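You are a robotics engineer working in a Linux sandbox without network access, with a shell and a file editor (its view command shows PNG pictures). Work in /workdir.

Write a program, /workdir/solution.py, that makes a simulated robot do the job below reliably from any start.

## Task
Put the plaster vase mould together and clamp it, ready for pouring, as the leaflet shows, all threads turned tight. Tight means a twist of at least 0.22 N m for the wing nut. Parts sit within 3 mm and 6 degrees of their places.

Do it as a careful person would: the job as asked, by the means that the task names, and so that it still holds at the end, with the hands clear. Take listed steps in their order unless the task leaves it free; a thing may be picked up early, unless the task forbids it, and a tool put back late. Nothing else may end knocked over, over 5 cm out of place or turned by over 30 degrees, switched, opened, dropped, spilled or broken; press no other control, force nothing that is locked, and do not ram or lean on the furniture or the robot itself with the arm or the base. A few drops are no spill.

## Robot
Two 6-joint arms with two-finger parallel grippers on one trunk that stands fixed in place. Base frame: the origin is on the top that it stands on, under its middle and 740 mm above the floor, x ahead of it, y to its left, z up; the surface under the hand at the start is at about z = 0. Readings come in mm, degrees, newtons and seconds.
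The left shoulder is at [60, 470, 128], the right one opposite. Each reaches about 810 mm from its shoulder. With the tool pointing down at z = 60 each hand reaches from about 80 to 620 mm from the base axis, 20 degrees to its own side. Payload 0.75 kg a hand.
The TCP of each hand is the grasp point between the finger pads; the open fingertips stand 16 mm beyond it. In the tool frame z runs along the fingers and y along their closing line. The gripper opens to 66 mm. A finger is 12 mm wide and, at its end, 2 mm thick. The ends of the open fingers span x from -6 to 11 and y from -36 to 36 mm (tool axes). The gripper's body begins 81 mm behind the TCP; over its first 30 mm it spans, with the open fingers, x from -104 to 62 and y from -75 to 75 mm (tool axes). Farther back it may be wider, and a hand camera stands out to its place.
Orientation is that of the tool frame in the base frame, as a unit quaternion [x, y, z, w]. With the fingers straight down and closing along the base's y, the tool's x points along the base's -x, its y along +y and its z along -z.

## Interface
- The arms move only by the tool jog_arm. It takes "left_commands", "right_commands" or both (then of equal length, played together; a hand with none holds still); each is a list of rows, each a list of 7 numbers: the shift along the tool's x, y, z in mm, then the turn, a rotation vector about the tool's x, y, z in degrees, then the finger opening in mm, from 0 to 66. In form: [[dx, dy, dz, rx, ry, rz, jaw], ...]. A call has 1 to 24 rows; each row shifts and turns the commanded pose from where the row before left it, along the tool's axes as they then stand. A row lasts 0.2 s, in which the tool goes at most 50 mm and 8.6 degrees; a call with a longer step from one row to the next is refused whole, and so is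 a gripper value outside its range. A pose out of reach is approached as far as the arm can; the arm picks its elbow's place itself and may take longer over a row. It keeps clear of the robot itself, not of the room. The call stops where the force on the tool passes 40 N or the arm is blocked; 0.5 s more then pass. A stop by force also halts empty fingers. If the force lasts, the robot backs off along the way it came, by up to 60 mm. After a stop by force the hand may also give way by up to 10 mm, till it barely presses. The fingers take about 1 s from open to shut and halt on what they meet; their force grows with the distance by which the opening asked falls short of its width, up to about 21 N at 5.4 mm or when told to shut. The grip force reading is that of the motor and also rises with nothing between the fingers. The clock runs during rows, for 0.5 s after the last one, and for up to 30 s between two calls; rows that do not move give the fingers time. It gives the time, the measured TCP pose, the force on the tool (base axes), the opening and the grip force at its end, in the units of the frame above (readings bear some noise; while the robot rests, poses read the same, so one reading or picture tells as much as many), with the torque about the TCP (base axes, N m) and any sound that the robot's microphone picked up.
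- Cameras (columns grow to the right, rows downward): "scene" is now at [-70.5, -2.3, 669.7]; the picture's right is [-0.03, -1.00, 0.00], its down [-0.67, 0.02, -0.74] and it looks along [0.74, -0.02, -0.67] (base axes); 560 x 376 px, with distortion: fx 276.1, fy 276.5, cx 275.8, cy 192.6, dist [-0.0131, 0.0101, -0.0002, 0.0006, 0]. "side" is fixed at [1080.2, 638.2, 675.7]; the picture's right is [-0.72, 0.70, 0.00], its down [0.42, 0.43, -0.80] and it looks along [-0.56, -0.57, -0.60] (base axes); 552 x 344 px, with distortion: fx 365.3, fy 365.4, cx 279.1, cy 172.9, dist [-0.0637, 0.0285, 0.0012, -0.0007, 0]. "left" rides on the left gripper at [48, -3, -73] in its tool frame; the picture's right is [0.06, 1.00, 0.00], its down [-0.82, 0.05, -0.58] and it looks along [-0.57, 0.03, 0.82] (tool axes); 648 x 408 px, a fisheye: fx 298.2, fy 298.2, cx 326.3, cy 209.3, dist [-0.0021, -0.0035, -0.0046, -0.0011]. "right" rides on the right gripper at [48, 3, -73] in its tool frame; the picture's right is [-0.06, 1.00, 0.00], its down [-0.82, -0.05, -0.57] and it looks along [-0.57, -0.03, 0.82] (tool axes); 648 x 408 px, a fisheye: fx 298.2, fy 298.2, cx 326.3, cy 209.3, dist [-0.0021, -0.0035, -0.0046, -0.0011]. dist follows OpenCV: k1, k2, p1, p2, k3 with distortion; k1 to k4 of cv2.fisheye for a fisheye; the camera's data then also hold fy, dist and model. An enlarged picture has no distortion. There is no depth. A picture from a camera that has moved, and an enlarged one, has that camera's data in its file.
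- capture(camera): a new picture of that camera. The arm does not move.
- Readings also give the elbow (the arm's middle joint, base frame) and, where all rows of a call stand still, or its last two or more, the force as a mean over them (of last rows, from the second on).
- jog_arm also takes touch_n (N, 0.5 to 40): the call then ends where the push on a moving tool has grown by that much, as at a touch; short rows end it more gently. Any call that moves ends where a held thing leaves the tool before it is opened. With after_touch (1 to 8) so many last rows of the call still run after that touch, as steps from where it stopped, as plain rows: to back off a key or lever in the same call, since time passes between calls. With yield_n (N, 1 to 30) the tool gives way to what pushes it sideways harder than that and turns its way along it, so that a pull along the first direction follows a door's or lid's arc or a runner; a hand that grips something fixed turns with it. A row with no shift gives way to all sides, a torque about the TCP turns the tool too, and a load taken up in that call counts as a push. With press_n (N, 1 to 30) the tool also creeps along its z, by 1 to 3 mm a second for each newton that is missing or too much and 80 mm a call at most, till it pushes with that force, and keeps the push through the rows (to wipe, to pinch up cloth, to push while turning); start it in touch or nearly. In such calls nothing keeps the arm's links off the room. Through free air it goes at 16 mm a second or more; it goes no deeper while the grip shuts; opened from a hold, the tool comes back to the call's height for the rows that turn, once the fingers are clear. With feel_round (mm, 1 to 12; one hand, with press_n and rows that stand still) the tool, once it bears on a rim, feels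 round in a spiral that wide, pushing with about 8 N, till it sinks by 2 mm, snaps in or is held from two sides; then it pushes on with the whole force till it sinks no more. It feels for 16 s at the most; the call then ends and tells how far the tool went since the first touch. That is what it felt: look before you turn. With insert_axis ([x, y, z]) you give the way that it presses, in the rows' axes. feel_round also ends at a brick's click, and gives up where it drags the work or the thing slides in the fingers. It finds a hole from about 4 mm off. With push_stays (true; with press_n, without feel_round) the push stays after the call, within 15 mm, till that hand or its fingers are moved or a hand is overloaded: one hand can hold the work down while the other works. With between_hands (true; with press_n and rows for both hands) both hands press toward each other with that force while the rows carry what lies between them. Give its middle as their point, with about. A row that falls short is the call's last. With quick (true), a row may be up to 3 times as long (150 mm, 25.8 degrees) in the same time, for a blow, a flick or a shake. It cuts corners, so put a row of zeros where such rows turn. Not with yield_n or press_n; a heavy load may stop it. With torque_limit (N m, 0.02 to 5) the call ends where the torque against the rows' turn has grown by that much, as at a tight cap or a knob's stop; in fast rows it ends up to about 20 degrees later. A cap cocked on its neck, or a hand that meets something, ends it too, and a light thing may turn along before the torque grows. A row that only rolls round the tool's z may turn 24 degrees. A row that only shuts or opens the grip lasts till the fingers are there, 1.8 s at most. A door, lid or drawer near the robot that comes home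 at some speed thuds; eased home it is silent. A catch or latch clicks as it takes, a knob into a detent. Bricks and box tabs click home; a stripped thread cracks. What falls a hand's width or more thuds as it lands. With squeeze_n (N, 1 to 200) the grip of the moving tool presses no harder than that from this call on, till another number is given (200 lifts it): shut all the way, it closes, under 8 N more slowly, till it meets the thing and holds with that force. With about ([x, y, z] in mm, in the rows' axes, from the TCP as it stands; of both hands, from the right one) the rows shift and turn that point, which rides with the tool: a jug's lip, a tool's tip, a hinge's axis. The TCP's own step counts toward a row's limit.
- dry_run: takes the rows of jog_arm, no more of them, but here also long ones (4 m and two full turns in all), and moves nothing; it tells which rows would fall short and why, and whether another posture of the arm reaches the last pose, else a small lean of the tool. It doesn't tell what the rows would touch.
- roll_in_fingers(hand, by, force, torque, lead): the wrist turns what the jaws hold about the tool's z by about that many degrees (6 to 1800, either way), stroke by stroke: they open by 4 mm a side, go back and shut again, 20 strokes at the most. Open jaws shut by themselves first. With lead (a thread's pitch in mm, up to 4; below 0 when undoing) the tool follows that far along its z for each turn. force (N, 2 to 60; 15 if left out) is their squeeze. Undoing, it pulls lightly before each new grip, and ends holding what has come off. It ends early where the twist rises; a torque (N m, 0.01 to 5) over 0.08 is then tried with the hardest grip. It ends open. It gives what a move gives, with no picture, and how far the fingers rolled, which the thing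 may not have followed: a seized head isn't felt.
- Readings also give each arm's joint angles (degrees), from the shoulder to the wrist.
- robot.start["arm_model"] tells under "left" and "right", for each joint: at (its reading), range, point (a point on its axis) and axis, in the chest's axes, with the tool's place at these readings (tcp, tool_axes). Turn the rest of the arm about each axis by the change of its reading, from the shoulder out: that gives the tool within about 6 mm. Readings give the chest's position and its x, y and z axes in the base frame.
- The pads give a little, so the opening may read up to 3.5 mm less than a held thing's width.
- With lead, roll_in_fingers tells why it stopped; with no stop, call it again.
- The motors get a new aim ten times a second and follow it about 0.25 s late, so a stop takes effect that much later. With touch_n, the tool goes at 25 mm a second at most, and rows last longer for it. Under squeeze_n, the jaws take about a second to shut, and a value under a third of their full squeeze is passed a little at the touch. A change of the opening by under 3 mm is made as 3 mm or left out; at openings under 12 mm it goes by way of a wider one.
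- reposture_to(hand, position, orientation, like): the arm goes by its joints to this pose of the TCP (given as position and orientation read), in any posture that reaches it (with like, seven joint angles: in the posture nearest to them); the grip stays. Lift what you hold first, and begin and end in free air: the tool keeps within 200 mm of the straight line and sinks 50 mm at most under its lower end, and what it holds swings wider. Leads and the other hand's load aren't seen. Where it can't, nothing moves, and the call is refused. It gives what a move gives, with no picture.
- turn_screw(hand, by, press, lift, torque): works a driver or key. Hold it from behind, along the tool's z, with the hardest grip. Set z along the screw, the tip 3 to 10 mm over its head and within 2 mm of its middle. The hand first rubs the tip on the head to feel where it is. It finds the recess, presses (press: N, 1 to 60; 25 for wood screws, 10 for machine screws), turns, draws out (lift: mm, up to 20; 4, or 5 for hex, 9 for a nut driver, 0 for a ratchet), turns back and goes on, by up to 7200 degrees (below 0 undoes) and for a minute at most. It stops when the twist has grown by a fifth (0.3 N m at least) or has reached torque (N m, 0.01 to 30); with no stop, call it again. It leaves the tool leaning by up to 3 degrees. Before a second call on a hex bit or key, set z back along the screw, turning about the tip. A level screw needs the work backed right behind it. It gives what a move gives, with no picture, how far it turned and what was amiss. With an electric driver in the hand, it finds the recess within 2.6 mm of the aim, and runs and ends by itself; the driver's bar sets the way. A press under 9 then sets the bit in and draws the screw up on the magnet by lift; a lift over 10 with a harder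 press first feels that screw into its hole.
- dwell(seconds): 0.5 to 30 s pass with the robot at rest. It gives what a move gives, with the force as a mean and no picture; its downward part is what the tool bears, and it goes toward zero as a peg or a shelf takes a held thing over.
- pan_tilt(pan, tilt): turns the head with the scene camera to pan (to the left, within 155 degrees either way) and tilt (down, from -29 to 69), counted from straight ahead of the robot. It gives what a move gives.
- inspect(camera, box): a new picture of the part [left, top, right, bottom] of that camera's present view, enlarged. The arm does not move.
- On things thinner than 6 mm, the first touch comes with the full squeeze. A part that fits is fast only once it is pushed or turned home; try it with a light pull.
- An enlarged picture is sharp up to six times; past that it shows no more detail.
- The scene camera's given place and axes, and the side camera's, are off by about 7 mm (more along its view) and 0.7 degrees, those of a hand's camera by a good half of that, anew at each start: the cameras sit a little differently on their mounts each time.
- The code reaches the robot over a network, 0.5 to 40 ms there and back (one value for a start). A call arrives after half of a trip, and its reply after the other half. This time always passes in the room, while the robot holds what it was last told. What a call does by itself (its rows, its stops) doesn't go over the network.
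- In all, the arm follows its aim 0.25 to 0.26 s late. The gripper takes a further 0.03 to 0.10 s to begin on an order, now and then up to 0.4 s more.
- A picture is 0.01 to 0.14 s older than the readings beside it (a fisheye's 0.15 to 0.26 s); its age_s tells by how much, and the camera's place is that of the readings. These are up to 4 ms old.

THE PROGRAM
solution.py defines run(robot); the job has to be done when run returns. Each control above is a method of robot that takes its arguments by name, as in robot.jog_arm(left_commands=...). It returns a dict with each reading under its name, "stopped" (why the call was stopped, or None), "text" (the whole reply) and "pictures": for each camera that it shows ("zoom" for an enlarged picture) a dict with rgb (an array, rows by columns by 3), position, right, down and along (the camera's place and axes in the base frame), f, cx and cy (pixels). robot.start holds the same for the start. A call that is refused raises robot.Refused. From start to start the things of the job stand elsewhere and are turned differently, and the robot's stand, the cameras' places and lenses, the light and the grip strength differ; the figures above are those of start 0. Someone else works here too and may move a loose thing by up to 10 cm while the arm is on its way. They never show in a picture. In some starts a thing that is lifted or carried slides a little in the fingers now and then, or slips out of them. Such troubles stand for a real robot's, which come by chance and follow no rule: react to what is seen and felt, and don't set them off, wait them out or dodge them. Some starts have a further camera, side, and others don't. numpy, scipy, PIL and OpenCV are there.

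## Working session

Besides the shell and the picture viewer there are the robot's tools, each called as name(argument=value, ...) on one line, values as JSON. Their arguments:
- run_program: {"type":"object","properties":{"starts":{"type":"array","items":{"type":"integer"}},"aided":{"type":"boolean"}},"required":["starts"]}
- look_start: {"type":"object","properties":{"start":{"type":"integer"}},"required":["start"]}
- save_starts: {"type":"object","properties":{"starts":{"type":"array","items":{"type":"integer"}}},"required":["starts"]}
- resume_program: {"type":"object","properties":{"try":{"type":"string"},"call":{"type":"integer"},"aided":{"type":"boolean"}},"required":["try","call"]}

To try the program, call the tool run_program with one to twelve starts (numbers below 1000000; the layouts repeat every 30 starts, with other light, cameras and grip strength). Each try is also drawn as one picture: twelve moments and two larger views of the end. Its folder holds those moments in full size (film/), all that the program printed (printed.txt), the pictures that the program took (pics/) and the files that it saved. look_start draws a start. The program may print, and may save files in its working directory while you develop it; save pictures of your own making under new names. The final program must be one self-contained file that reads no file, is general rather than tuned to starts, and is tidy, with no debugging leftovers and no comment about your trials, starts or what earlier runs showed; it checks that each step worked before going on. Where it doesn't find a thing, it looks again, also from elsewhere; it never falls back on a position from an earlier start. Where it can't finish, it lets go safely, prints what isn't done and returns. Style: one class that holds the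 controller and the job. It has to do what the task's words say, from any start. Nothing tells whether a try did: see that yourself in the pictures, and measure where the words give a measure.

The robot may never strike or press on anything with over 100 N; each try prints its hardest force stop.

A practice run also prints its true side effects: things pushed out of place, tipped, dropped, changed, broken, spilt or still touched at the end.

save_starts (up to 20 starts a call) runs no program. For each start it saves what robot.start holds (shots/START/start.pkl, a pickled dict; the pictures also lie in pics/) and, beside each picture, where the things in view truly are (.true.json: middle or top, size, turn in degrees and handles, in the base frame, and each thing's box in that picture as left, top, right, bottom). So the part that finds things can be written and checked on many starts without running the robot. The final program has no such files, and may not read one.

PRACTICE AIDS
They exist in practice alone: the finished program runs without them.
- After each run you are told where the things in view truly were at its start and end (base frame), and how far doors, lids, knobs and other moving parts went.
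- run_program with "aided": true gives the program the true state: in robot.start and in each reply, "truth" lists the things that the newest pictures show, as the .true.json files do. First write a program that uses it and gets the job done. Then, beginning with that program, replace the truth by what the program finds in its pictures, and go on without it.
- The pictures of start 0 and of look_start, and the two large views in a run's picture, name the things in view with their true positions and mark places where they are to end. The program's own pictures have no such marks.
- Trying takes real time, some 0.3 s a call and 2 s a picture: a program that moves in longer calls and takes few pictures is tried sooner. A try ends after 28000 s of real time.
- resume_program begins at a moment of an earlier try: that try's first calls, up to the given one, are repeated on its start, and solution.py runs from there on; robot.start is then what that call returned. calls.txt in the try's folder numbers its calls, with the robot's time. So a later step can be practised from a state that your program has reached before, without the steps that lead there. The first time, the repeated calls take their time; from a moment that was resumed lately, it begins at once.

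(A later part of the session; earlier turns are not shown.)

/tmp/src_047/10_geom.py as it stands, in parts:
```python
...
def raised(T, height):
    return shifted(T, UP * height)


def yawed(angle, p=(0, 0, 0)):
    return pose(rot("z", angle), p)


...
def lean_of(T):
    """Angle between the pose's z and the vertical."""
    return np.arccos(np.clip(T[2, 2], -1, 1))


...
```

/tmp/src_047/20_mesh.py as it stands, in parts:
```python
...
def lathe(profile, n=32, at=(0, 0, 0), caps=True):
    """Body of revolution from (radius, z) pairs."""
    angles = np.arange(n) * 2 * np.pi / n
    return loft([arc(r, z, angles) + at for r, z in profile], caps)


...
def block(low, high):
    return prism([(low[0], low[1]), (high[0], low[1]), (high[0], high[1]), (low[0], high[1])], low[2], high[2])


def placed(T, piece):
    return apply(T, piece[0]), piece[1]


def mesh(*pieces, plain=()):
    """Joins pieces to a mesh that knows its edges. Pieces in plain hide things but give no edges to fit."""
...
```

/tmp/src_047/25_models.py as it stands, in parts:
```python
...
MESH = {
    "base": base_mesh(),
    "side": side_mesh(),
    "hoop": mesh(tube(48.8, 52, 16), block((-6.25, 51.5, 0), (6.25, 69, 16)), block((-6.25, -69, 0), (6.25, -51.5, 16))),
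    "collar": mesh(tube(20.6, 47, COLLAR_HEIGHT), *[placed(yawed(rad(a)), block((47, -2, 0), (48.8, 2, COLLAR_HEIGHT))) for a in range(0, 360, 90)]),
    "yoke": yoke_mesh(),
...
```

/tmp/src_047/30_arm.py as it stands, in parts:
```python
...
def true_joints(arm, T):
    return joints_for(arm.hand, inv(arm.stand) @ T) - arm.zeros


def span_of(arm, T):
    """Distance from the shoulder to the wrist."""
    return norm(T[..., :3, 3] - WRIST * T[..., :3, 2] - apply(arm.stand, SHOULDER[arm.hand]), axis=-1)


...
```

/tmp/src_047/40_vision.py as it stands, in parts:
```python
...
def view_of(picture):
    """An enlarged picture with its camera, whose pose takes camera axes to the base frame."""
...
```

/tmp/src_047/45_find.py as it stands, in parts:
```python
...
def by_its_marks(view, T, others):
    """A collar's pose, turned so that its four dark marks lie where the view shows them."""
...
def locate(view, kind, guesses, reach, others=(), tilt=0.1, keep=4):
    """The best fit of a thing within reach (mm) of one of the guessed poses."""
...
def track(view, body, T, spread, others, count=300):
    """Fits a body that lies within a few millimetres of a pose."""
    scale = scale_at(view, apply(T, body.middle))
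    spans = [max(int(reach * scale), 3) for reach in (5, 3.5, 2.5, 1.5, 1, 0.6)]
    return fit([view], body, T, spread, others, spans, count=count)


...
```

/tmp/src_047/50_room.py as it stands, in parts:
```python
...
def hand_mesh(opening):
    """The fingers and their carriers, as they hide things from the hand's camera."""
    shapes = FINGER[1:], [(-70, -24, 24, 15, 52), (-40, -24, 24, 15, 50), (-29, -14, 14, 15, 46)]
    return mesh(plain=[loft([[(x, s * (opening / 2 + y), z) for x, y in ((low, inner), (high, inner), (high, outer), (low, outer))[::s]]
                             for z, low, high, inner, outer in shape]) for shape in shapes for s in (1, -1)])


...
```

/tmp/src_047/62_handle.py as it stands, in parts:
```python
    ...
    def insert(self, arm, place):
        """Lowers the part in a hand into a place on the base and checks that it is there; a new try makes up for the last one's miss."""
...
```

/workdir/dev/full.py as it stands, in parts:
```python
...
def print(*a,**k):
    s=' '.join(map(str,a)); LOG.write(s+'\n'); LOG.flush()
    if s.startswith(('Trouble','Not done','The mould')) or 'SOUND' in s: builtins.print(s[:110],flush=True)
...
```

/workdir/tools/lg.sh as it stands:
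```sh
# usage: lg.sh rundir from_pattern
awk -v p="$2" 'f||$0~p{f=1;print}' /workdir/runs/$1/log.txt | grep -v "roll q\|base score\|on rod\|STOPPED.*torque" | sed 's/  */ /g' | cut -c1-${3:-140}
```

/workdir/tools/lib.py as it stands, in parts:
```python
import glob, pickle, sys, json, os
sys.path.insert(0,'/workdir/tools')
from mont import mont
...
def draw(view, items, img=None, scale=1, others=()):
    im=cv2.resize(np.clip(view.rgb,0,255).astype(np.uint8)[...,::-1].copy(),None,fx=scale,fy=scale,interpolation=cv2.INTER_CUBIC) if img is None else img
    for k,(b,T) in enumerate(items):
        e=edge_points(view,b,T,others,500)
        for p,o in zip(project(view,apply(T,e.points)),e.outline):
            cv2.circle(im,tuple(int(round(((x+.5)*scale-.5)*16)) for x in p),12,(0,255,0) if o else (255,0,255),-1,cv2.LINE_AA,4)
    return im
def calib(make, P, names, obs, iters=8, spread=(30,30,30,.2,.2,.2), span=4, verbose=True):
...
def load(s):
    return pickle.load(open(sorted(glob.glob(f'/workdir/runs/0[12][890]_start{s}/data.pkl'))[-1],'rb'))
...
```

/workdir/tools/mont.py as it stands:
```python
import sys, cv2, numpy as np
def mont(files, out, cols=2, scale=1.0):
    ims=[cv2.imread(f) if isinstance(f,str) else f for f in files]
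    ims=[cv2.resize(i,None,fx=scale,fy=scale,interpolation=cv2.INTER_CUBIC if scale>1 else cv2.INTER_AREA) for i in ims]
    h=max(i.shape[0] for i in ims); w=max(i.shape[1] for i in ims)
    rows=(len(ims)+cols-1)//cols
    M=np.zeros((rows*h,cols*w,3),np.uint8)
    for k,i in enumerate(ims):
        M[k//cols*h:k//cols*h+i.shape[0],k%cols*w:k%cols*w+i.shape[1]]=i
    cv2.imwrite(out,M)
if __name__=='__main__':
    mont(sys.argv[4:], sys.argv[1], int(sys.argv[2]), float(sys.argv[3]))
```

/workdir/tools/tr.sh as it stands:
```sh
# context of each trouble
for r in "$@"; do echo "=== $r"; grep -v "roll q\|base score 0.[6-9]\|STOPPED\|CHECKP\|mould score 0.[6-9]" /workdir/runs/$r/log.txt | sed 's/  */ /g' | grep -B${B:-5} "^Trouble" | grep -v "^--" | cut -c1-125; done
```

run_program(starts=[32,43,39,48])

```text
start 32: the program ran to its end; ended at 3761 s after 2826 calls; force stops 0; side effects: none; picture: runs/047_start32/film.png
truly, at the start (base frame, mm): mould base middle [425.0, -80.0, 81.0], turned 90.0 degrees; plaster mould side middle [401.0, -373.0, 50.0], turned 16.0 degrees; plaster mould side middle [561.0, -196.0, 50.0], turned -117.0 degrees; plaster mould side middle [579.0, -374.0, 50.0], turned 59.0 degrees; plaster mould side middle [586.0, -447.0, 50.0], turned 80.0 degrees; mould hoop middle [530.0, 120.0, 20.0], turned 90.0 degrees; plaster mould collar middle [563.0, 308.0, 21.0], turned -79.0 degrees; wooden yoke middle [330.0, 190.0, 29.0], turned 90.0 degrees; slip funnel middle [411.0, 202.0, 39.0], turned -36.0 degrees; wing nut middle [405.0, 100.0, 23.0], turned 90.0 degrees; wing nut middle [300.0, -36.0, 21.0], turned 20.0 degrees; vase mould leaflet middle [169.0, -67.0, 133.0], turned 90.0 degrees; mould ware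 board middle [455.0, -80.0, 16.0], turned 90.0 degrees
truly, at the end (base frame, mm): mould base middle [401.0, -45.0, 81.0], turned 96.0 degrees; plaster mould side middle [400.0, -371.0, 50.0], turned 16.0 degrees; plaster mould side middle [559.0, -194.0, 50.0], turned -117.0 degrees; plaster mould side middle [577.0, -372.0, 50.0], turned 59.0 degrees; plaster mould side middle [584.0, -445.0, 50.0], turned 80.0 degrees; mould hoop middle [528.0, 121.0, 20.0], turned 90.0 degrees; plaster mould collar middle [561.0, 309.0, 21.0], turned -79.0 degrees; wooden yoke middle [328.0, 191.0, 29.0], turned 90.0 degrees; slip funnel middle [410.0, 203.0, 39.0], turned -36.0 degrees; wing nut middle [403.0, 101.0, 23.0], turned 90.0 degrees; wing nut middle [295.0, -36.0, 20.0], turned 19.0 degrees
Trouble: no hand can take the nut where it has to go.
Trouble: no hand can take the nut where it has to go.
Trouble: no hand can take the nut where it has to go.
Trouble: no hand can take the nut where it has to go.
Trouble: no hand can take the nut where it has to go.
Trouble: no hand can take the nut where it has to go.
Trouble: no hand can take the nut where it has to go.
Trouble: no hand can take the nut where it has to go.
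Not done: side, side, side, side, hoop, collar, yoke, nut, nut, funnel.

start 43: the program ran to its end; ended at 1440 s after 947 calls; force stops 1, the hardest at 40 N; side effects: none; picture: runs/047_start43/film.png
truly, at the start (base frame, mm): mould base middle [425.0, -30.0, 81.0], turned 90.0 degrees; plaster mould side middle [391.0, -206.0, 50.0], turned 172.0 degrees; plaster mould side middle [463.0, -351.0, 50.0], turned 151.0 degrees; plaster mould side middle [308.0, -184.0, 50.0], turned 171.0 degrees; plaster mould side middle [362.0, -314.0, 50.0], turned -93.0 degrees; mould hoop middle [605.0, -28.0, 20.0], turned 44.0 degrees; plaster mould collar middle [553.0, 361.0, 21.0], turned 140.0 degrees; wooden yoke middle [330.0, 240.0, 29.0], turned 90.0 degrees; slip funnel middle [422.0, 235.0, 39.0], turned -2.0 degrees; wing nut middle [386.0, 406.0, 7.0], turned -149.0 degrees; wing nut middle [284.0, 281.0, 12.0], turned 87.0 degrees; vase mould leaflet middle [164.0, -37.0, 133.0], turned 88.0 degrees; mould ware board middle [455.0, -30.0, 16.0], turned 90.0 degrees
truly, at the end (base frame, mm): mould base middle [397.0, -7.0, 81.0], turned 107.0 degrees; plaster mould side middle [388.0, 24.0, 78.0], turned 107.0 degrees; plaster mould side middle [407.0, -39.0, 78.0], turned -73.0 degrees; plaster mould side middle [429.0, 2.0, 78.0], turned 17.0 degrees; plaster mould side middle [365.0, -17.0, 78.0], turned -163.0 degrees; mould hoop middle [398.0, -8.0, 80.0], turned 108.0 degrees; plaster mould collar middle [398.0, -8.0, 119.0], turned 17.0 degrees; wooden yoke middle [398.0, -8.0, 133.0], turned 107.0 degrees; slip funnel middle [398.0, -8.0, 147.0], turned 43.0 degrees; wing nut middle [420.0, -82.0, 149.0], turned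 179.0 degrees; wing nut middle [374.0, 67.0, 149.0], turned 77.0 degrees
Trouble: the left arm was stopped: stopped in row 2 (left hand): the force on the tool passed its limit at 40 
Trouble: the yoke has turned in the fingers.
The mould is together and clamped.

start 39: the program ran to its end; ended at 1638 s after 1010 calls; force stops 0; side effects: none; picture: runs/047_start39/film.png
truly, at the start (base frame, mm): mould base middle [427.0, -49.0, 81.0], turned 90.0 degrees; plaster mould side middle [588.0, -90.0, 50.0], turned -35.0 degrees; plaster mould side middle [481.0, -345.0, 50.0], turned 61.0 degrees; plaster mould side middle [300.0, -191.0, 50.0], turned 179.0 degrees; plaster mould side middle [226.0, -340.0, 18.0], turned -1.0 degrees; mould hoop middle [533.0, 151.0, 20.0], turned 90.0 degrees; plaster mould collar middle [549.0, 340.0, 21.0], turned 131.0 degrees; wooden yoke middle [333.0, 221.0, 29.0], turned 90.0 degrees; slip funnel middle [418.0, 296.0, 41.0], turned 90.0 degrees; wing nut middle [614.0, 48.0, 21.0], turned -50.0 degrees; wing nut middle [315.0, 60.0, 21.0], turned -161.0 degrees; vase mould leaflet middle [170.0, -30.0, 133.0], turned 90.0 degrees; mould ware board middle [457.0, -49.0, 16.0], turned 90.0 degrees
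truly, at the end (base frame, mm): mould base middle [420.0, -16.0, 81.0], turned 100.0 degrees; plaster mould side middle [415.0, 17.0, 78.0], turned 100.0 degrees; plaster mould side middle [454.0, -10.0, 78.0], turned 10.0 degrees; plaster mould side middle [426.0, -49.0, 78.0], turned -80.0 degrees; plaster mould side middle [387.0, -22.0, 78.0], turned -170.0 degrees; mould hoop middle [421.0, -17.0, 80.0], turned 100.0 degrees; plaster mould collar middle [420.0, -16.0, 119.0], turned 100.0 degrees; wooden yoke middle [421.0, -17.0, 133.0], turned -80.0 degrees; slip funnel middle [421.0, -17.0, 147.0], turned -136.0 degrees; wing nut middle [407.0, 61.0, 149.0], turned 86.0 degrees; wing nut middle [434.0, -93.0, 149.0], turned -176.0 degrees
Trouble: the collar doesn't go into its seat.
The mould is together and clamped.

start 48: the program ran to its end; ended at 1322 s after 885 calls; force stops 0; side effects: none; picture: runs/047_start48/film.png
truly, at the start (base frame, mm): mould base middle [424.0, -51.0, 81.0], turned 90.0 degrees; plaster mould side middle [501.0, -323.0, 50.0], turned 76.0 degrees; plaster mould side middle [344.0, -318.0, 50.0], turned -18.0 degrees; plaster mould side middle [460.0, -210.0, 50.0], turned -6.0 degrees; plaster mould side middle [585.0, -437.0, 50.0], turned -137.0 degrees; mould hoop middle [588.0, 107.0, 20.0], turned 12.0 degrees; plaster mould collar middle [540.0, 320.0, 21.0], turned 141.0 degrees; wooden yoke middle [331.0, 220.0, 29.0], turned 90.0 degrees; slip funnel middle [396.0, 332.0, 40.0], turned -175.0 degrees; wing nut middle [416.0, 97.0, 20.0], turned -96.0 degrees; wing nut middle [394.0, 179.0, 20.0], turned -170.0 degrees; vase mould leaflet middle [170.0, -30.0, 133.0], turned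 90.0 degrees; mould ware board middle [454.0, -51.0, 16.0], turned 90.0 degrees
truly, at the end (base frame, mm): mould base middle [386.0, -39.0, 81.0], turned 93.0 degrees; plaster mould side middle [388.0, -73.0, 78.0], turned -86.0 degrees; plaster mould side middle [419.0, -37.0, 78.0], turned 3.0 degrees; plaster mould side middle [384.0, -6.0, 78.0], turned 93.0 degrees; plaster mould side middle [352.0, -41.0, 78.0], turned -177.0 degrees; mould hoop middle [385.0, -40.0, 80.0], turned 94.0 degrees; plaster mould collar middle [385.0, -39.0, 119.0], turned 3.0 degrees; wooden yoke middle [385.0, -40.0, 133.0], turned -87.0 degrees; slip funnel middle [385.0, -40.0, 147.0], turned 11.0 degrees; wing nut middle [391.0, -117.0, 149.0], turned 177.0 degrees; wing nut middle [381.0, 39.0, 149.0], turned 73.0 degrees
The mould is together and clamped.
```

```bash
cd /workdir; sh tools/lg.sh 047_start32 "calibrate" 130 | grep -v "CHECKP\|mould score" | head -90
```

```text
[12] calibrate left
[68] calibrate right
[117] draw_base
 pull 1 [-23. 39.8 0. ] ('right', np.float64(2.3), 30)
 closed 13.2 32.9
 new ba(423,-72,89/0)
[151] draw_base
 pull 1 [-39.8 23. 0. ] ('left', np.float64(1.8), 15)
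 closed 13.2 33.3
 new ba(407,-47,101/0)
[188] draw_base
 pull -1 [-18.4 18.4 0. ] ('right', np.float64(0.8), 0)
 settle 7 calls, left [ 2.3 -1.3 0.1]
 closed 13.2 32.5
 new ba(407,-47,101/0)
[225] draw_base
 pull -1 [-18.4 18.4 0. ] ('right', np.float64(0.8), 0)
 closed 13.2 33.1
 new ba(407,-47,101/0)
[258] draw_base
 pull -1 [-18.4 18.4 0. ] ('right', np.float64(0.8), 0)
 closed 13.2 33.1
 new ba(407,-47,101/0)
[292] draw_base
 pull -1 [-18.4 18.4 0. ] ('right', np.float64(0.8), 0)
 closed 13.2 33.0
 new ba(407,-47,101/0)
[326] calibrate left
[382] calibrate right
[422] draw_base
 pull -1 [-18.4 18.4 0. ] ('right', np.float64(0.8), 0)
 closed 13.2 32.8
 new ba(407,-47,101/0)
[452] calibrate left
[509] calibrate right
[550] draw_base
 pull -1 [-18.4 18.4 0. ] ('right', np.float64(0.8), 0)
 closed 13.2 32.8
 new ba(407,-47,101/0)
[580] calibrate left
[633] calibrate right
[674] draw_base
 pull -1 [-18.4 18.4 0. ] ('right', np.float64(0.8), 0)
 closed 13.2 33.2
 new ba(407,-47,101/0)
[704] calibrate left
[760] calibrate right
[800] draw_base
 pull -1 [-18.4 18.4 0. ] ('right', np.float64(0.8), 0)
 closed 13.2 32.5
 new ba(406,-47,101/0)
[830] draw_base
 pull -1 [-18.4 18.4 0. ] ('right', np.float64(0.8), 0)
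 closed 13.2 32.9
 new ba(406,-47,100/0)
[863] draw_base
 pull -1 [-18.4 18.4 0. ] ('right', np.float64(0.8), 0)
 closed 13.2 33.2
 new ba(406,-47,100/0)
[897] calibrate left
[953] calibrate right
[993] draw_base
 pull -1 [-18.4 18.4 0. ] ('right', np.float64(0.8), 0)
 closed 13.2 32.7
 new ba(406,-47,100/0)
[1023] calibrate left
[1080] calibrate right
[1121] draw_base
 pull -1 [-18.4 18.4 0. ] ('right', np.float64(0.8), 0)
 closed 13.2 33.3
 new ba(406,-47,100/0)
[1151] draw_base
 pull -1 [-18.4 18.4 0. ] ('right', np.float64(0.8), 0)
 closed 13.2 33.0
 new ba(406,-47,100/0)
[1184] draw_base
 pull -1 [-18.4 18.4 0. ] ('right', np.float64(0.8), 0)
 closed 13.2 32.7
 new ba(406,-47,100/0)
[1218] draw_base
 pull -1 [-18.4 18.4 0. ] ('right', np.float64(0.8), 0)
 closed 13.2 32.6
 new ba(406,-47,100/0)
[1252] draw_base
 pull -1 [-18.4 18.4 0. ] ('right', np.float64(0.8), 0)
 closed 13.2 32.4
 new ba(406,-47,100/0)
[1286] calibrate left
[1343] calibrate right
[1383] draw_base
```

```bash
cd /workdir; B=9 sh tools/tr.sh 047_start43 047_start39; ls runs/047_start48 | grep -v "^v[0-9]\|^cp_"; cat runs/047_start48/printed.txt
```

```text
=== 047_start43
 plan yoke left cost 0.7 n1 lean 15/15 s0 w44 at [-0. 0. 19.] from [549. 235.] t0 r0 to [401. -11. 128.] t0 0.1s
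 v58 yoke score 0.94 share 0.66 moved [ 0.8 -1. -1.2 -0.1 -0.2 0. ]
 closed 43.2 21.2
 v59 yoke score 0.88 share 0.54 moved [-0.3 -0.4 0.7 -0.2 -0.2 -0. ]
 plan yoke left cost 0.4 n1 lean 15/15 s0 w44 at [ 0. -0. 19.] from [549. 235.] t0 r-0 to [401. -11. 128.] t0 0.0s
 v60 yoke score 0.86 share 0.55 moved [ 0. -0.1 -0.1 0.1 -0.2 -0. ]
 settle 4 calls, left [ 0.7 -0.2 0.8]
 v61 yoke score 0.87 share 0.53 moved [-0. 0.1 0. 0.9 -0.5 0.3]
 misfit 0.36 [ 0.3 -0. 0.4 1.3 -0.1 -0.1]
Trouble: the left arm was stopped: stopped in row 2 (left hand): the force on the tool passed its limit at 40 N (the readings
 v66 yoke score 0.94 share 0.66 moved [ 0.4 -1.2 -1. -0.2 -0. 0.2]
 closed 43.2 20.9
 v67 yoke score 0.92 share 0.55 moved [ 0.1 -0. 0.7 -0. 0.2 0.2]
 plan yoke left cost 0.4 n1 lean 15/15 s0 w44 at [ 0. 0. 19.] from [503. 101.] t1 r0 to [401. -11. 128.] t0 0.0s
 v68 yoke score 0.87 share 0.55 moved [ 0.1 -0.2 -0.1 0.1 -0.2 -0. ]
 settle 5 calls, left [-0.3 0.7 0.4]
 v69 yoke score 0.86 share 0.51 moved [-0.8 2.5 3.8 1.9 -0.1 -0. ]
 misfit 1.93 [ 0.6 -0.6 3.9 -1. -0.7 0.1]
 v70 yoke score 0.85 share 0.53 moved [ 0. 0. 0.1 -0.6 0.6 0.1]
Trouble: the yoke has turned in the fingers.
=== 047_start39
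 misfit 1.07 [ 1.1 0.2 1.6 -1.8 2.8 4.8]
 v69 collar score 0.49 share 0.63 moved [-0.2 0.2 0.3 1.4 1.3 -0.2]
 settle 3 calls, left [ 0.1 -0.5 -0.6]
 v70 collar score 0.48 share 0.63 moved [ 0.7 -0.1 0.4 0.7 -1.7 -0. ]
 misfit 2.70 [-2.2 0.3 5.4 -2.1 -1.2 -0.6]
 v71 collar score 0.47 share 0.63 moved [-0.1 0. 0. -0.1 0.3 0.1]
 settle 3 calls, left [0.3 0.2 0.4]
 v72 collar score 0.50 share 0.63 moved [ 0. 0. 0. 0.4 -0.3 -0.1]
 misfit 3.30 [-2.8 -1.4 6.6 -1.6 3.1 0.5]
Trouble: the collar doesn't go into its seat.
calls.txt
film
film.png
log.txt
pics
printed.txt
solution.py
The mould is together and clamped.
```

```bash
cd /workdir; tail -42 runs/047_start32/log.txt | sed 's/  */ /g' | cut -c1-150 | head -24; sh tools/lg.sh 047_start43 "fit_part yoke" 150 | head -64
```

```text
Trouble: no hand can take the nut where it has to go.
CHECKPOINT 64 call 2794
 v365 mould score 0.79 share 0.97 moved [-0.1 -0. 0.1 -0. -0. 0.1]
 v365 collar score 0.00 share 0.00 moved [ 0. 0. 0. 0. 0. -0.]
 v365 side score 0.00 share 0.00 moved [0. 0. 0. 0. 0. 0.]
 v365 side score 0.00 share 0.00 moved [0. 0. 0. 0. 0. 0.]
 v365 side score 0.00 share 0.00 moved [0. 0. 0. 0. 0. 0.]
 v365 side score 0.00 share 0.00 moved [ 0. 0. 0. 0. 0. -0.]
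[3739] draw_base
 plan nut None 0.8s
Trouble: no hand can take the nut where it has to go.
CHECKPOINT 65 call 2802
 v366 mould score 0.79 share 0.97 moved [-0.1 -0. 0.1 -0. -0. 0.1]
 v366 collar score 0.00 share 0.00 moved [ 0. 0. 0. 0. 0. -0.]
 v366 side score 0.00 share 0.00 moved [0. 0. 0. 0. 0. 0.]
 v366 side score 0.00 share 0.00 moved [0. 0. 0. 0. 0. 0.]
 v366 side score 0.00 share 0.00 moved [0. 0. 0. 0. 0. 0.]
 v366 side score 0.00 share 0.00 moved [ 0. 0. 0. 0. 0. -0.]
[3739] draw_base
 plan nut None 0.8s
Trouble: no hand can take the nut where it has to go.
CHECKPOINT 66 call 2810
 v367 mould score 0.79 share 0.97 moved [-0.1 -0. 0.1 -0. -0. 0.1]
 v367 collar score 0.00 share 0.00 moved [ 0. 0. 0. 0. 0. -0.]
[545] fit_part yoke
 plan yoke left cost 1.2 n1 lean 15/15 s0 w44 at [-0. 0. 19.] from [334. 238.] t0 r0 to [401. -11. 128.] t0 0.1s
 plan yoke left cost 1.2 n1 lean 15/15 s0 w44 at [-0. 0. 19.] from [334. 238.] t0 r0 to [401. -11. 128.] t0 0.1s
 v55 yoke score 0.88 share 0.65 moved [ 0.1 -0.7 -1.2 -0. 0.4 -0.1]
 closed 43.2 20.9
 v56 yoke score 0.83 share 0.54 moved [-0.1 -1.1 1.1 -0.2 0.5 -0.1]
 plan yoke left cost 5.9 n2 lean 15/15 s0 w44 at [ 1. 0. 18.] from [334. 236.] t1 r-0 to [549. 235. 12.] t0 0.1s
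[565] set_down left 
 v57 yoke score 0.88 share 0.54 moved [-0. -0.2 0.2 -0.6 -1.3 0. ]
 plan yoke left cost 0.7 n1 lean 15/15 s0 w44 at [-0. 0. 19.] from [549. 235.] t0 r0 to [401. -11. 128.] t0 0.1s
 v58 yoke score 0.94 share 0.66 moved [ 0.8 -1. -1.2 -0.1 -0.2 0. ]
 closed 43.2 21.2
 v59 yoke score 0.88 share 0.54 moved [-0.3 -0.4 0.7 -0.2 -0.2 -0. ]
 plan yoke left cost 0.4 n1 lean 15/15 s0 w44 at [ 0. -0. 19.] from [549. 235.] t0 r-0 to [401. -11. 128.] t0 0.0s
 v60 yoke score 0.86 share 0.55 moved [ 0. -0.1 -0.1 0.1 -0.2 -0. ]
 settle 4 calls, left [ 0.7 -0.2 0.8]
 v61 yoke score 0.87 share 0.53 moved [-0. 0.1 0. 0.9 -0.5 0.3]
 misfit 0.36 [ 0.3 -0. 0.4 1.3 -0.1 -0.1]
 STOPPED stopped in row 2 (left hand): the force on the tool passed its limit at 40 N (the readings are from after the stop); the commanded pose is no
Trouble: the left arm was stopped: stopped in row 2 (left hand): the force on the tool passed its limit at 40 N (the readings are from after the stop)
CHECKPOINT 8 call 430
 v62 mould score 0.71 share 0.50 moved [ 0.1 -0.3 0. 0. 0. 0.1]
 new yo(538,226,60/0)
[639] fit_part yoke
 plan yoke left cost 0.7 n1 lean 15/15 s0 w44 at [ 0. 0. 19.] from [538. 226.] t0 r0 to [401. -11. 128.] t0 0.1s
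 plan yoke left cost 0.7 n1 lean 15/15 s0 w44 at [ 0. 0. 19.] from [538. 226.] t0 r0 to [401. -11. 128.] t0 0.1s
 v63 yoke score 0.94 share 0.67 moved [ 12. 4.3 -13.1 -0.1 0.1 0.6]
 closed 43.2 20.6
 v64 yoke score 0.90 share 0.54 moved [0.5 0.8 0.5 0.8 0.8 0. ]
 plan yoke left cost 5.9 n2 lean 15/15 s0 w44 at [-1. 0. 19.] from [550. 230.] t1 r-0 to [503. 101. 12.] t0 0.1s
[660] set_down left 
 v65 yoke score 0.90 share 0.54 moved [ 0. -0.1 -0. 0. -0.7 -0. ]
 plan yoke left cost 0.7 n1 lean 15/15 s0 w44 at [ 0. 0. 19.] from [503. 101.] t0 r0 to [401. -11. 128.] t0 0.0s
 v66 yoke score 0.94 share 0.66 moved [ 0.4 -1.2 -1. -0.2 -0. 0.2]
 closed 43.2 20.9
 v67 yoke score 0.92 share 0.55 moved [ 0.1 -0. 0.7 -0. 0.2 0.2]
 plan yoke left cost 0.4 n1 lean 15/15 s0 w44 at [ 0. 0. 19.] from [503. 101.] t1 r0 to [401. -11. 128.] t0 0.0s
 v68 yoke score 0.87 share 0.55 moved [ 0.1 -0.2 -0.1 0.1 -0.2 -0. ]
 settle 5 calls, left [-0.3 0.7 0.4]
 v69 yoke score 0.86 share 0.51 moved [-0.8 2.5 3.8 1.9 -0.1 -0. ]
 misfit 1.93 [ 0.6 -0.6 3.9 -1. -0.7 0.1]
 v70 yoke score 0.85 share 0.53 moved [ 0. 0. 0.1 -0.6 0.6 0.1]
Trouble: the yoke has turned in the fingers.
CHECKPOINT 9 call 498
 v71 mould score 0.73 share 0.50 moved [ 0.1 -0.4 0. 0. 0. 0.1]
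 new yo(492,97,98/0)
[728] fit_part yoke
 plan yoke left cost 1.4 n1 lean 15/15 s0 w44 at [ 6. 0. 18.] from [492. 97.] t0 r0 to [401. -11. 128.] t0 0.0s
 plan yoke left cost 1.4 n1 lean 15/15 s0 w44 at [ 6. 0. 18.] from [492. 97.] t0 r0 to [401. -11. 128.] t0 0.0s
 v72 yoke score 0.94 share 0.74 moved [ 10.5 2.3 -13.5 -0. 0.3 1.8]
 closed 43.2 20.7
 v73 yoke score 0.89 share 0.69 moved [-0.2 0.7 0.3 -0.3 0.3 -0.1]
 plan yoke left cost 1.2 n1 lean 14/15 s0 w44 at [ 5. 0. 18.] from [501. 101.] t1 r0 to [401. -11. 128.] t0 0.0s
 v74 yoke score 0.87 share 0.71 moved [-0. 0.1 -0. 0.1 -0.2 -0. ]
 settle 7 calls, left [-0.7 1.6 -7.6]
 v75 yoke score 0.85 share 0.68 moved [-0.1 0.2 0.1 0.7 0.2 0.1]
 misfit 0.36 [-0.4 -0.4 -0.7 -0.1 0.5 -0.1]
 v76 yoke score 0.82 share 0.69 moved [ 0.4 0. -0.3 -0.5 0.2 -0.1]
 misfit 0.15 [-0. -0.4 -0.3 0.3 0.4 -0.1]
CHECKPOINT 10 call 541
 v77 mould score 0.77 share 0.48 moved [ 0.3 -0.6 0. 0. 0. 0.1]
[785] fit_part nut
 plan nut left cost 10.7 n2 lean 9/45 s0 w12 at [18. 10. 19.] from [279. 279.] t64 r5 to [526. 218. 16.] t27 1.8s
 plan nut left cost 17.5 n3 lean 31/11 s0 w11 at [-1. 19. 6.] from [397. 396.] t121 r1 to [535. 151. 20.] t90 1.5s
```

```bash
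cd /workdir; sh tools/lg.sh 047_start39 "fit_part collar" 150 | head -44; grep -n "STOPPED" runs/047_start43/log.txt | grep -v torque | cut -c1-400
```

```text
[666] fit_part collar
 plan collar left cost 1.1 n1 lean 15/15 s0 w29 at [-1. 34. 20.] from [558. 353.] t0 r0 to [433. -9. 110.] t0 0.4s
 plan collar left cost 1.1 n1 lean 15/15 s0 w29 at [-1. 34. 20.] from [558. 353.] t0 r0 to [433. -9. 110.] t0 0.4s
 v63 collar score 0.73 share 0.79 moved [ 0.3 -1.7 -1. -0.3 0.2 2.2]
 closed 26.9 19.6
 v64 collar score 0.54 share 0.65 moved [-0.5 1.2 1. 1.6 -0.5 -2.3]
 plan collar left cost 1.0 n1 lean 16/17 s0 w29 at [ 0. 34. 19.] from [556. 351.] t1 r1 to [433. -9. 110.] t0 0.1s
 v65 collar score 0.50 share 0.63 moved [ 0. 0. 0.1 -0. -0.1 -0. ]
 settle 7 calls, left [-1.1 -1.3 0.4]
 v66 collar score 0.54 share 0.63 moved [ 0.2 -0. -0.2 -1.4 -1.4 0.5]
 misfit 1.01 [ 1. 0.3 1.5 -1.5 3.2 0.6]
 v67 collar score 0.49 share 0.63 moved [-0.1 0.1 0.3 1.3 1.3 -0.2]
 settle 3 calls, left [-0.2 0.1 -0.3]
 v68 collar score 0.52 share 0.63 moved [ 0.1 0. -0.2 -0.9 -1.5 0.3]
 v68 collar score 0.56 share 0.63 moved [-0.2 1.8 5.5 -0.9 -1.3 5. ]
 misfit 1.07 [ 1.1 0.2 1.6 -1.8 2.8 4.8]
 v69 collar score 0.49 share 0.63 moved [-0.2 0.2 0.3 1.4 1.3 -0.2]
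 settle 3 calls, left [ 0.1 -0.5 -0.6]
 v70 collar score 0.48 share 0.63 moved [ 0.7 -0.1 0.4 0.7 -1.7 -0. ]
 misfit 2.70 [-2.2 0.3 5.4 -2.1 -1.2 -0.6]
 v71 collar score 0.47 share 0.63 moved [-0.1 0. 0. -0.1 0.3 0.1]
 settle 3 calls, left [0.3 0.2 0.4]
 v72 collar score 0.50 share 0.63 moved [ 0. 0. 0. 0.4 -0.3 -0.1]
 misfit 3.30 [-2.8 -1.4 6.6 -1.6 3.1 0.5]
Trouble: the collar doesn't go into its seat.
CHECKPOINT 8 call 498
 v73 mould score 0.72 share 0.57 moved [-0. -0.1 0.1 -0. -0. -0.1]
 v73 nut score 0.57 share 0.89 moved [ 5.8 -4.3 -1. 5.3 5. -3.9]
 new co(559,351,41/0)
[781] fit_part collar
 plan collar left cost 1.1 n1 lean 15/15 s0 w29 at [-34. -1. 20.] from [559. 351.] t0 r0 to [433. -9. 110.] t0 0.4s
 plan collar left cost 1.1 n1 lean 15/15 s0 w29 at [-34. -1. 20.] from [559. 351.] t0 r0 to [433. -9. 110.] t0 0.3s
 v74 collar score 0.73 share 0.83 moved [ 0. -0.9 -1.1 -0.1 -0.3 0.5]
 closed 26.9 20.2
 v75 collar score 0.58 share 0.63 moved [-0.8 -0.3 -0.3 -0.2 0.1 0. ]
 plan collar left cost 1.3 n1 lean 15/15 s0 w29 at [-34. -1. 21.] from [557. 349.] t0 r-0 to [433. -9. 110.] t0 0.1s
 v76 collar score 0.50 share 0.65 moved [ 0.2 -0.1 -0. -0.2 0.1 -0. ]
 settle 3 calls, left [-0.1 0.4 -0.6]
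 v77 collar score 0.57 share 0.63 moved [ 0.3 -0.1 -0.3 -1. -1.5 -0.3]
 misfit 0.82 [ 0.3 -0.6 1.3 -2.3 -1.8 -0.1]
 v78 collar score 0.61 share 0.80 moved [-0.1 -0.3 -0.6 -0.3 0. 1.3]
 misfit 0.29 [-0.1 -0.2 -0.6 -0.2 0.1 1.3]
CHECKPOINT 9 call 538
 v79 mould score 0.72 share 0.49 moved [-0. -0.1 0. 0. -0. -0.2]
168:   STOPPED stopped in row 2 (left hand): the force on the tool passed its limit at 40 N (the readings are from after the stop); the commanded pose is now the measured one
```

```bash
cd /workdir; python3 tools/mont.py view/a.png 3 0.6 runs/047_start39/v064.jpg runs/047_start39/v066.jpg runs/047_start39/v068.jpg runs/047_start39/v072.jpg runs/047_start39/v077.jpg runs/047_start43/v061.jpg; cat > /tmp/a.py <<'E'
import sys; sys.path.insert(0,'/workdir/tools')
from lib import *
J=pickle.load(open('runs/047_start43/cp_8.pkl','rb')); arm=J['arms'][0]
for n in (56,60,61,64,68,69,70,74,75):
    d=pickle.load(open(f'runs/047_start43/v{n:03d}.pkl','rb')); print(n,np.degrees(true_joints(arm,d['tool'])),d['tool'][:3,3],span_of(arm,d['tool']))
print(np.degrees(arm.zeros))
E
python3 /tmp/a.py; sed -n '405,424p' runs/047_start43/calls.txt | cut -c1-220
```

```text
56 [ -45.85   12.3   106.6     8.4    71.19 -142.44] [334.47 237.02  69.38] 408.6719938220797
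60 [-52.99  38.98  41.28  -6.6   84.45  17.22] [398.08 -11.37 179.42] 585.4271439007832
61 [-52.73  37.03  51.38  -6.82  74.79  18.37] [401.55 -12.14 146.2 ] 569.4099127386319
64 [-19.63  42.16  60.3  -17.39  79.02 100.03] [549.91 229.84  52.11] 551.5988941730421
68 [-52.9   39.1   41.11  -6.2   84.18  17.3 ] [400.77 -11.22 179.24] 585.6462970659952
69 [-52.55  37.46  50.7   -7.28  75.03  18.65] [402.7  -13.26 145.95] 570.6356436441273
70 [-52.04  37.81  44.51  -8.31  80.59  18.53] [403.48 -12.27 175.7 ] 580.7977581233225
74 [ -52.85   37.31   44.36   -5.81   83.03 -162.64] [398.78  -5.28 178.64] 581.0122718289575
75 [ -52.46   36.35   52.81   -7.12   74.54 -161.33] [400.69  -7.91 144.63] 566.7892740727837
[-0.8   0.14 -0.21  1.88  1.56  1.54]
405 588.2 s jog_arm
406 589.1 s jog_arm
407 590.0 s jog_arm
408 591.3 s jog_arm
409 593.1 s jog_arm
410 594.1 s dwell
411 594.1 s inspect
412 599.7 s jog_arm
413 602.2 s jog_arm
414 603.2 s dwell
415 603.3 s inspect
416 604.6 s jog_arm
417 605.5 s jog_arm
418 606.4 s jog_arm
419 607.3 s jog_arm
420 612.6 s jog_arm
421 613.8 s jog_arm
422 614.8 s dwell
423 614.8 s inspect
424 616.2 s jog_arm
```

View /workdir/view/a.png

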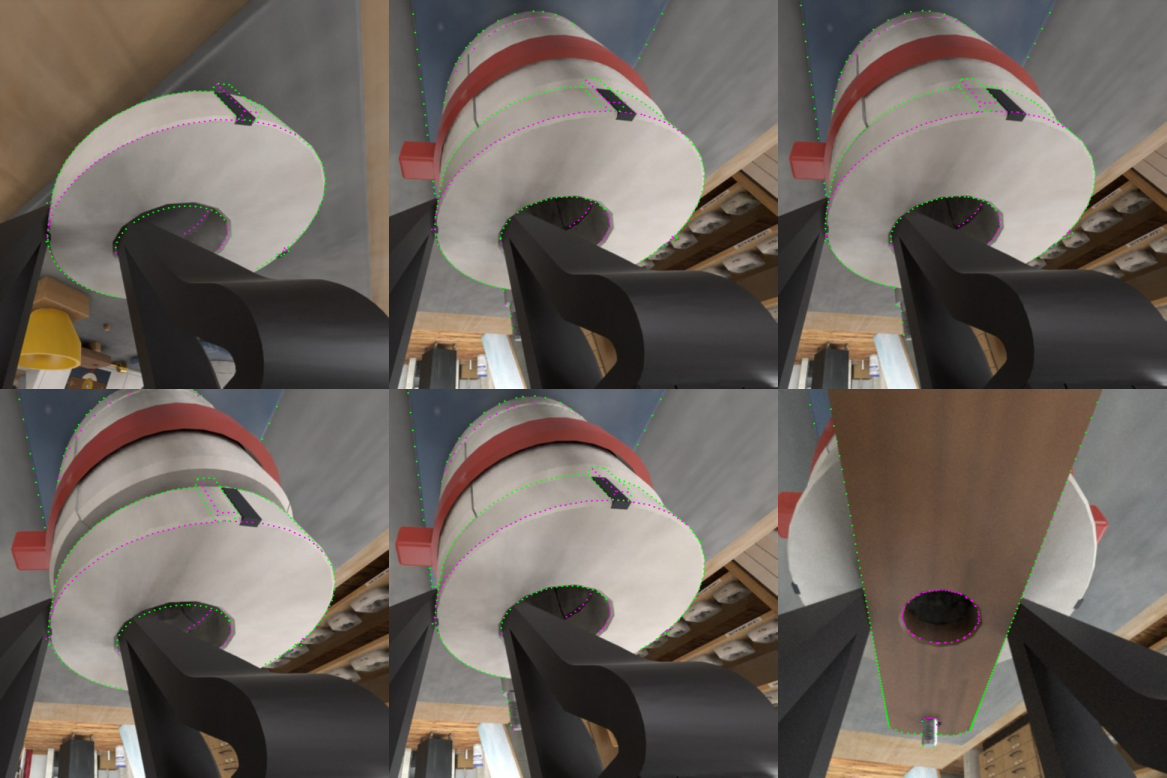

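```bash
cd /workdir; cat > /tmp/a.py <<'E'
import sys; sys.path.insert(0,'/workdir/tools')
from lib import *
ims=[]
for r,n in (('047_start39',64),('047_start39',72),('047_start39',74),('047_start39',78)):
    d=pickle.load(open(f'runs/{r}/v{n:03d}.pkl','rb')); im=d['pic']['rgb'][...,::-1]; print(im.shape); ims.append(cv2.resize(im,None,fx=1.2,fy=1.2,interpolation=cv2.INTER_CUBIC)[60:640])
w=min(i.shape[1] for i in ims); h=min(i.shape[0] for i in ims); ims=[i[:h,:w] for i in ims]
cv2.imwrite('view/a.png',np.vstack([np.hstack(ims[:2]),np.hstack(ims[2:])]))
E
python3 /tmp/a.py
```

```text
(648, 648, 3)
(648, 648, 3)
(648, 648, 3)
(648, 648, 3)
```

View /workdir/view/a.png

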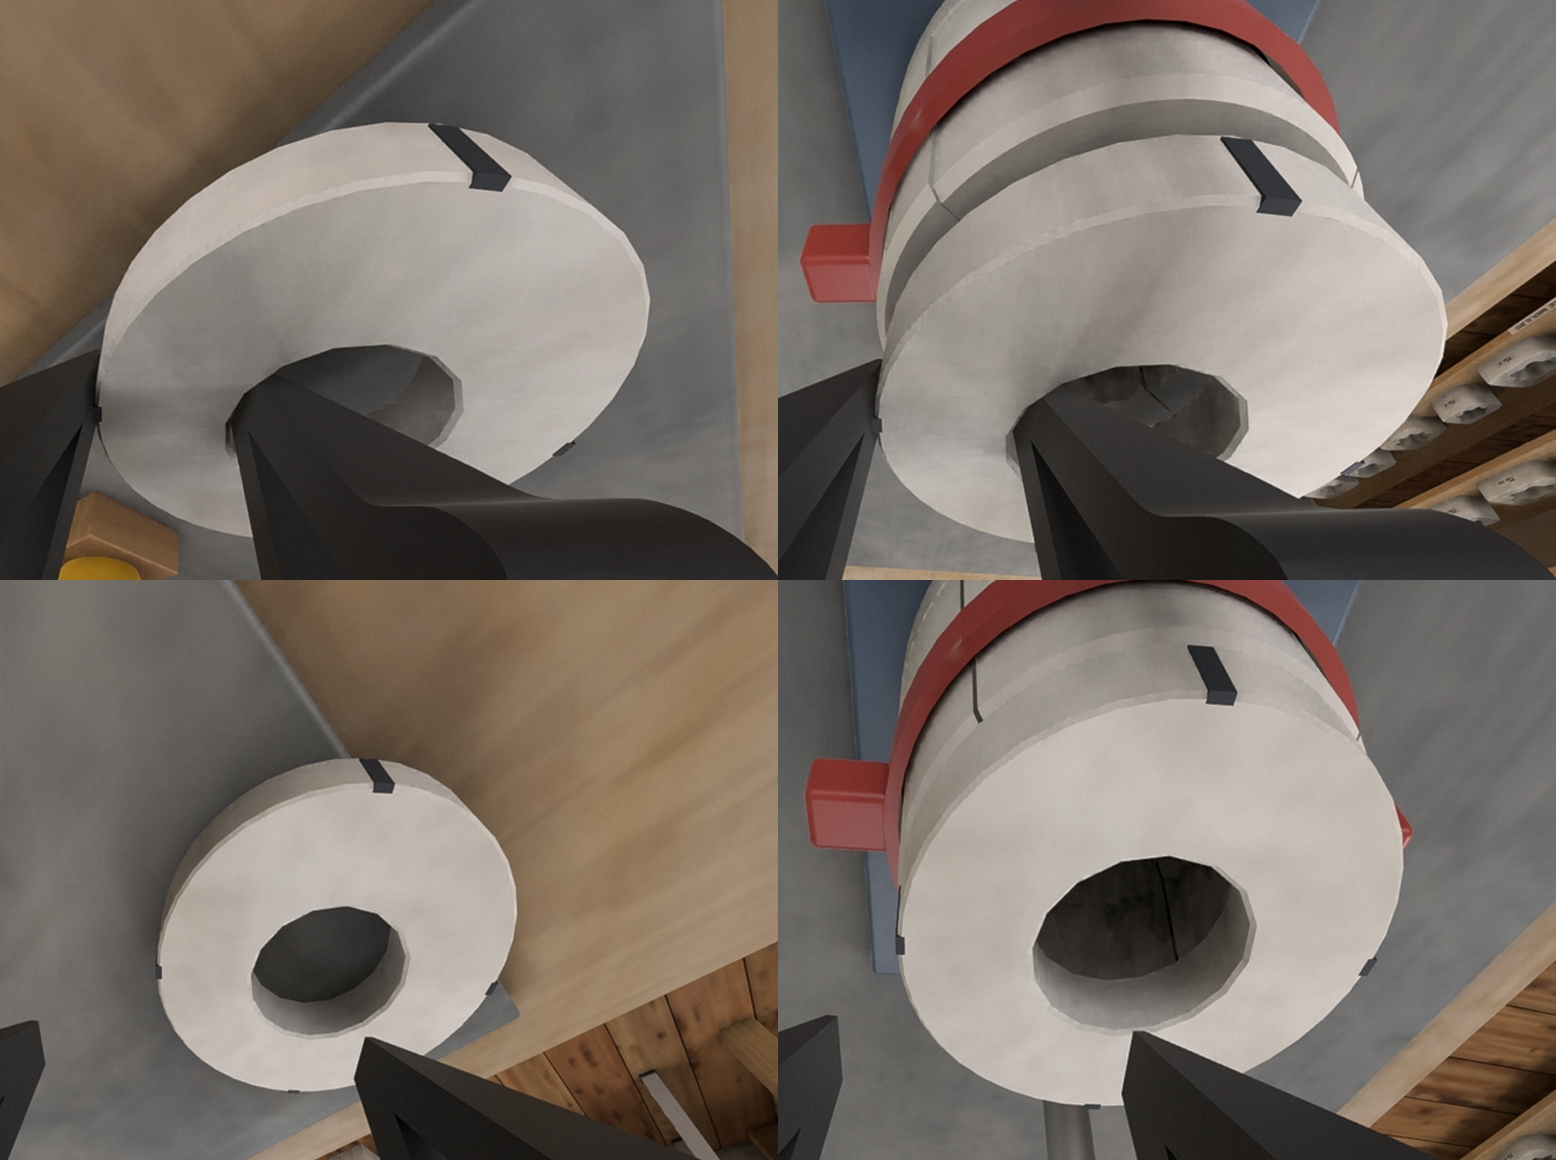

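```bash
cd /workdir; cat > /tmp/a.py <<'E'
import sys,re; sys.path.insert(0,'/workdir/tools')
from lib import *
def make(P):
    H=18
    ring=lathe([(P['rb'],0),(P['R']-P['cb'],0),(P['R'],P['cb']),(P['R'],H-P['cz']),(P['R']-P['c'],H),(P['rt'],H),(P['rt']-P['ci'],H-P['ci']),(P['rb'],0)],32,caps=False)
    return mesh(ring,*[placed(yawed(rad(a)),block((P['m0'],-P['w'],P['z0']),(P['m1'],P['w'],H+P['z1']))) for a in range(0,360,90)])
P=dict(rb=20.6,R=47.6,cb=0.5,c=1.2,cz=1.2,rt=21,ci=.8,m0=45.8,m1=48.4,w=2,z0=0.5,z1=0.1)
obs=[]
for r in ('047_start39','047_start43','047_start48'):
    L=open(f'runs/{r}/log.txt').read()
    ns=sorted({int(n) for n in re.findall(r'v(\d+) collar score 0.[4-9]',L)})
    for n in ns:
        d=pickle.load(open(f'runs/{r}/v{n:03d}.pkl','rb'))
        if 'pic' not in d: continue
        v=view_of(d['pic']); v.pose=d['pose']; v.blockers=[(hand_mesh(d['opening']),d['tool'])]
        try: d2=pickle.load(open(f'runs/{r}/v{n+1:03d}.pkl','rb'))
        except: continue
        c=[T for k,T in d2['things'] if k=='collar']
        if not c: continue
        oth=[(MESH[k],T) for k,T in d['things'] if k not in('collar','board','fittings')]
        f=locate(v,'collar',[raised(c[0],z) for z in (-3,0,3)],6,oth)
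        T=by_its_marks(v,f.pose,oth)
        g=track(v,make(P),T,(3,3,3,.1,.1,.1),oth,500)
        print(r,n,round(f.score,2),round(g.score,2),np.degrees(lean_of(g.pose)).round(1))
        if g.score>.5: obs.append([v,g.pose,oth,f'{r}{n}'])
P=calib(make,P,list(P),obs,8,span=5)
P=calib(make,P,list(P),obs,6,span=3)
pickle.dump(obs,open('/tmp/collar_obs.pkl','wb'))
ims=[cv2.resize(draw(o[0],[(make(P),o[1])]),(520,520)) for o in obs[1::3][:6]]
cv2.imwrite('view/a.png',np.vstack([np.hstack(ims[:3]),np.hstack(ims[3:6])]))
E
python3 /tmp/a.py
```

```text
047_start39 63 0.73 0.59 0.4
047_start39 64 0.56 0.47 1.0
047_start39 65 0.49 0.42 1.4
047_start39 66 0.53 0.43 3.0
047_start39 67 0.51 0.45 0.4
047_start39 68 0.53 0.41 2.3
047_start39 69 0.53 0.43 0.6
047_start39 70 0.5 0.46 2.8
047_start39 71 0.49 0.45 2.2
047_start39 74 0.73 0.61 0.7
047_start39 75 0.58 0.45 0.4
047_start39 76 0.53 0.43 0.7
047_start39 77 0.57 0.41 3.2
047_start39 78 0.5 0.45 0.9
047_start43 49 0.73 0.59 0.6
047_start43 50 0.53 0.45 1.1
047_start43 51 0.48 0.44 1.0
047_start43 52 0.48 0.39 2.6
047_start43 53 0.61 0.47 0.9
047_start48 54 0.73 0.59 0.6
047_start48 55 0.55 0.46 1.3
047_start48 56 0.43 0.38 0.7
047_start48 57 0.57 0.44 1.9
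047_start48 58 0.52 0.46 0.4
047_start48 59 0.57 0.41 0.9
047_start48 60 0.62 0.46 1.1
{'rb': 22.9, 'R': 51.3, 'cb': 0.33, 'c': 0.51, 'cz': -0.22, 'rt': 22.55, 'ci': 0.01, 'm0': 49.59, 'm1': 51.35, 'w': 2.3, 'z0': 1.68, 'z1': 1.22} [0.92 0.91 0.91 0.92]
{'rb': 23.11, 'R': 52.16, 'cb': 0.02, 'c': 0.51, 'cz': -0.26, 'rt': 22.93, 'ci': 0.0, 'm0': 50.39, 'm1': 52.23, 'w': 2.36, 'z0': 1.22, 'z1': 1.27} [0.92 0.92 0.92 0.92]Traceback (most recent call last):
  File "/tmp/a.py", line 30, in <module>
    cv2.imwrite('view/a.png',np.vstack([np.hstack(ims[:3]),np.hstack(ims[3:6])]))
                                                           ~~~~~~~~~^^^^^^^^^^
    return _nx.concatenate(arrs, 1, dtype=dtype, casting=casting)
           ~~~~~~~~~~~~~~~^^^^^^^^^^^^^^^^^^^^^^^^^^^^^^^^^^^^^^^
ValueError: need at least one array to concatenate
```

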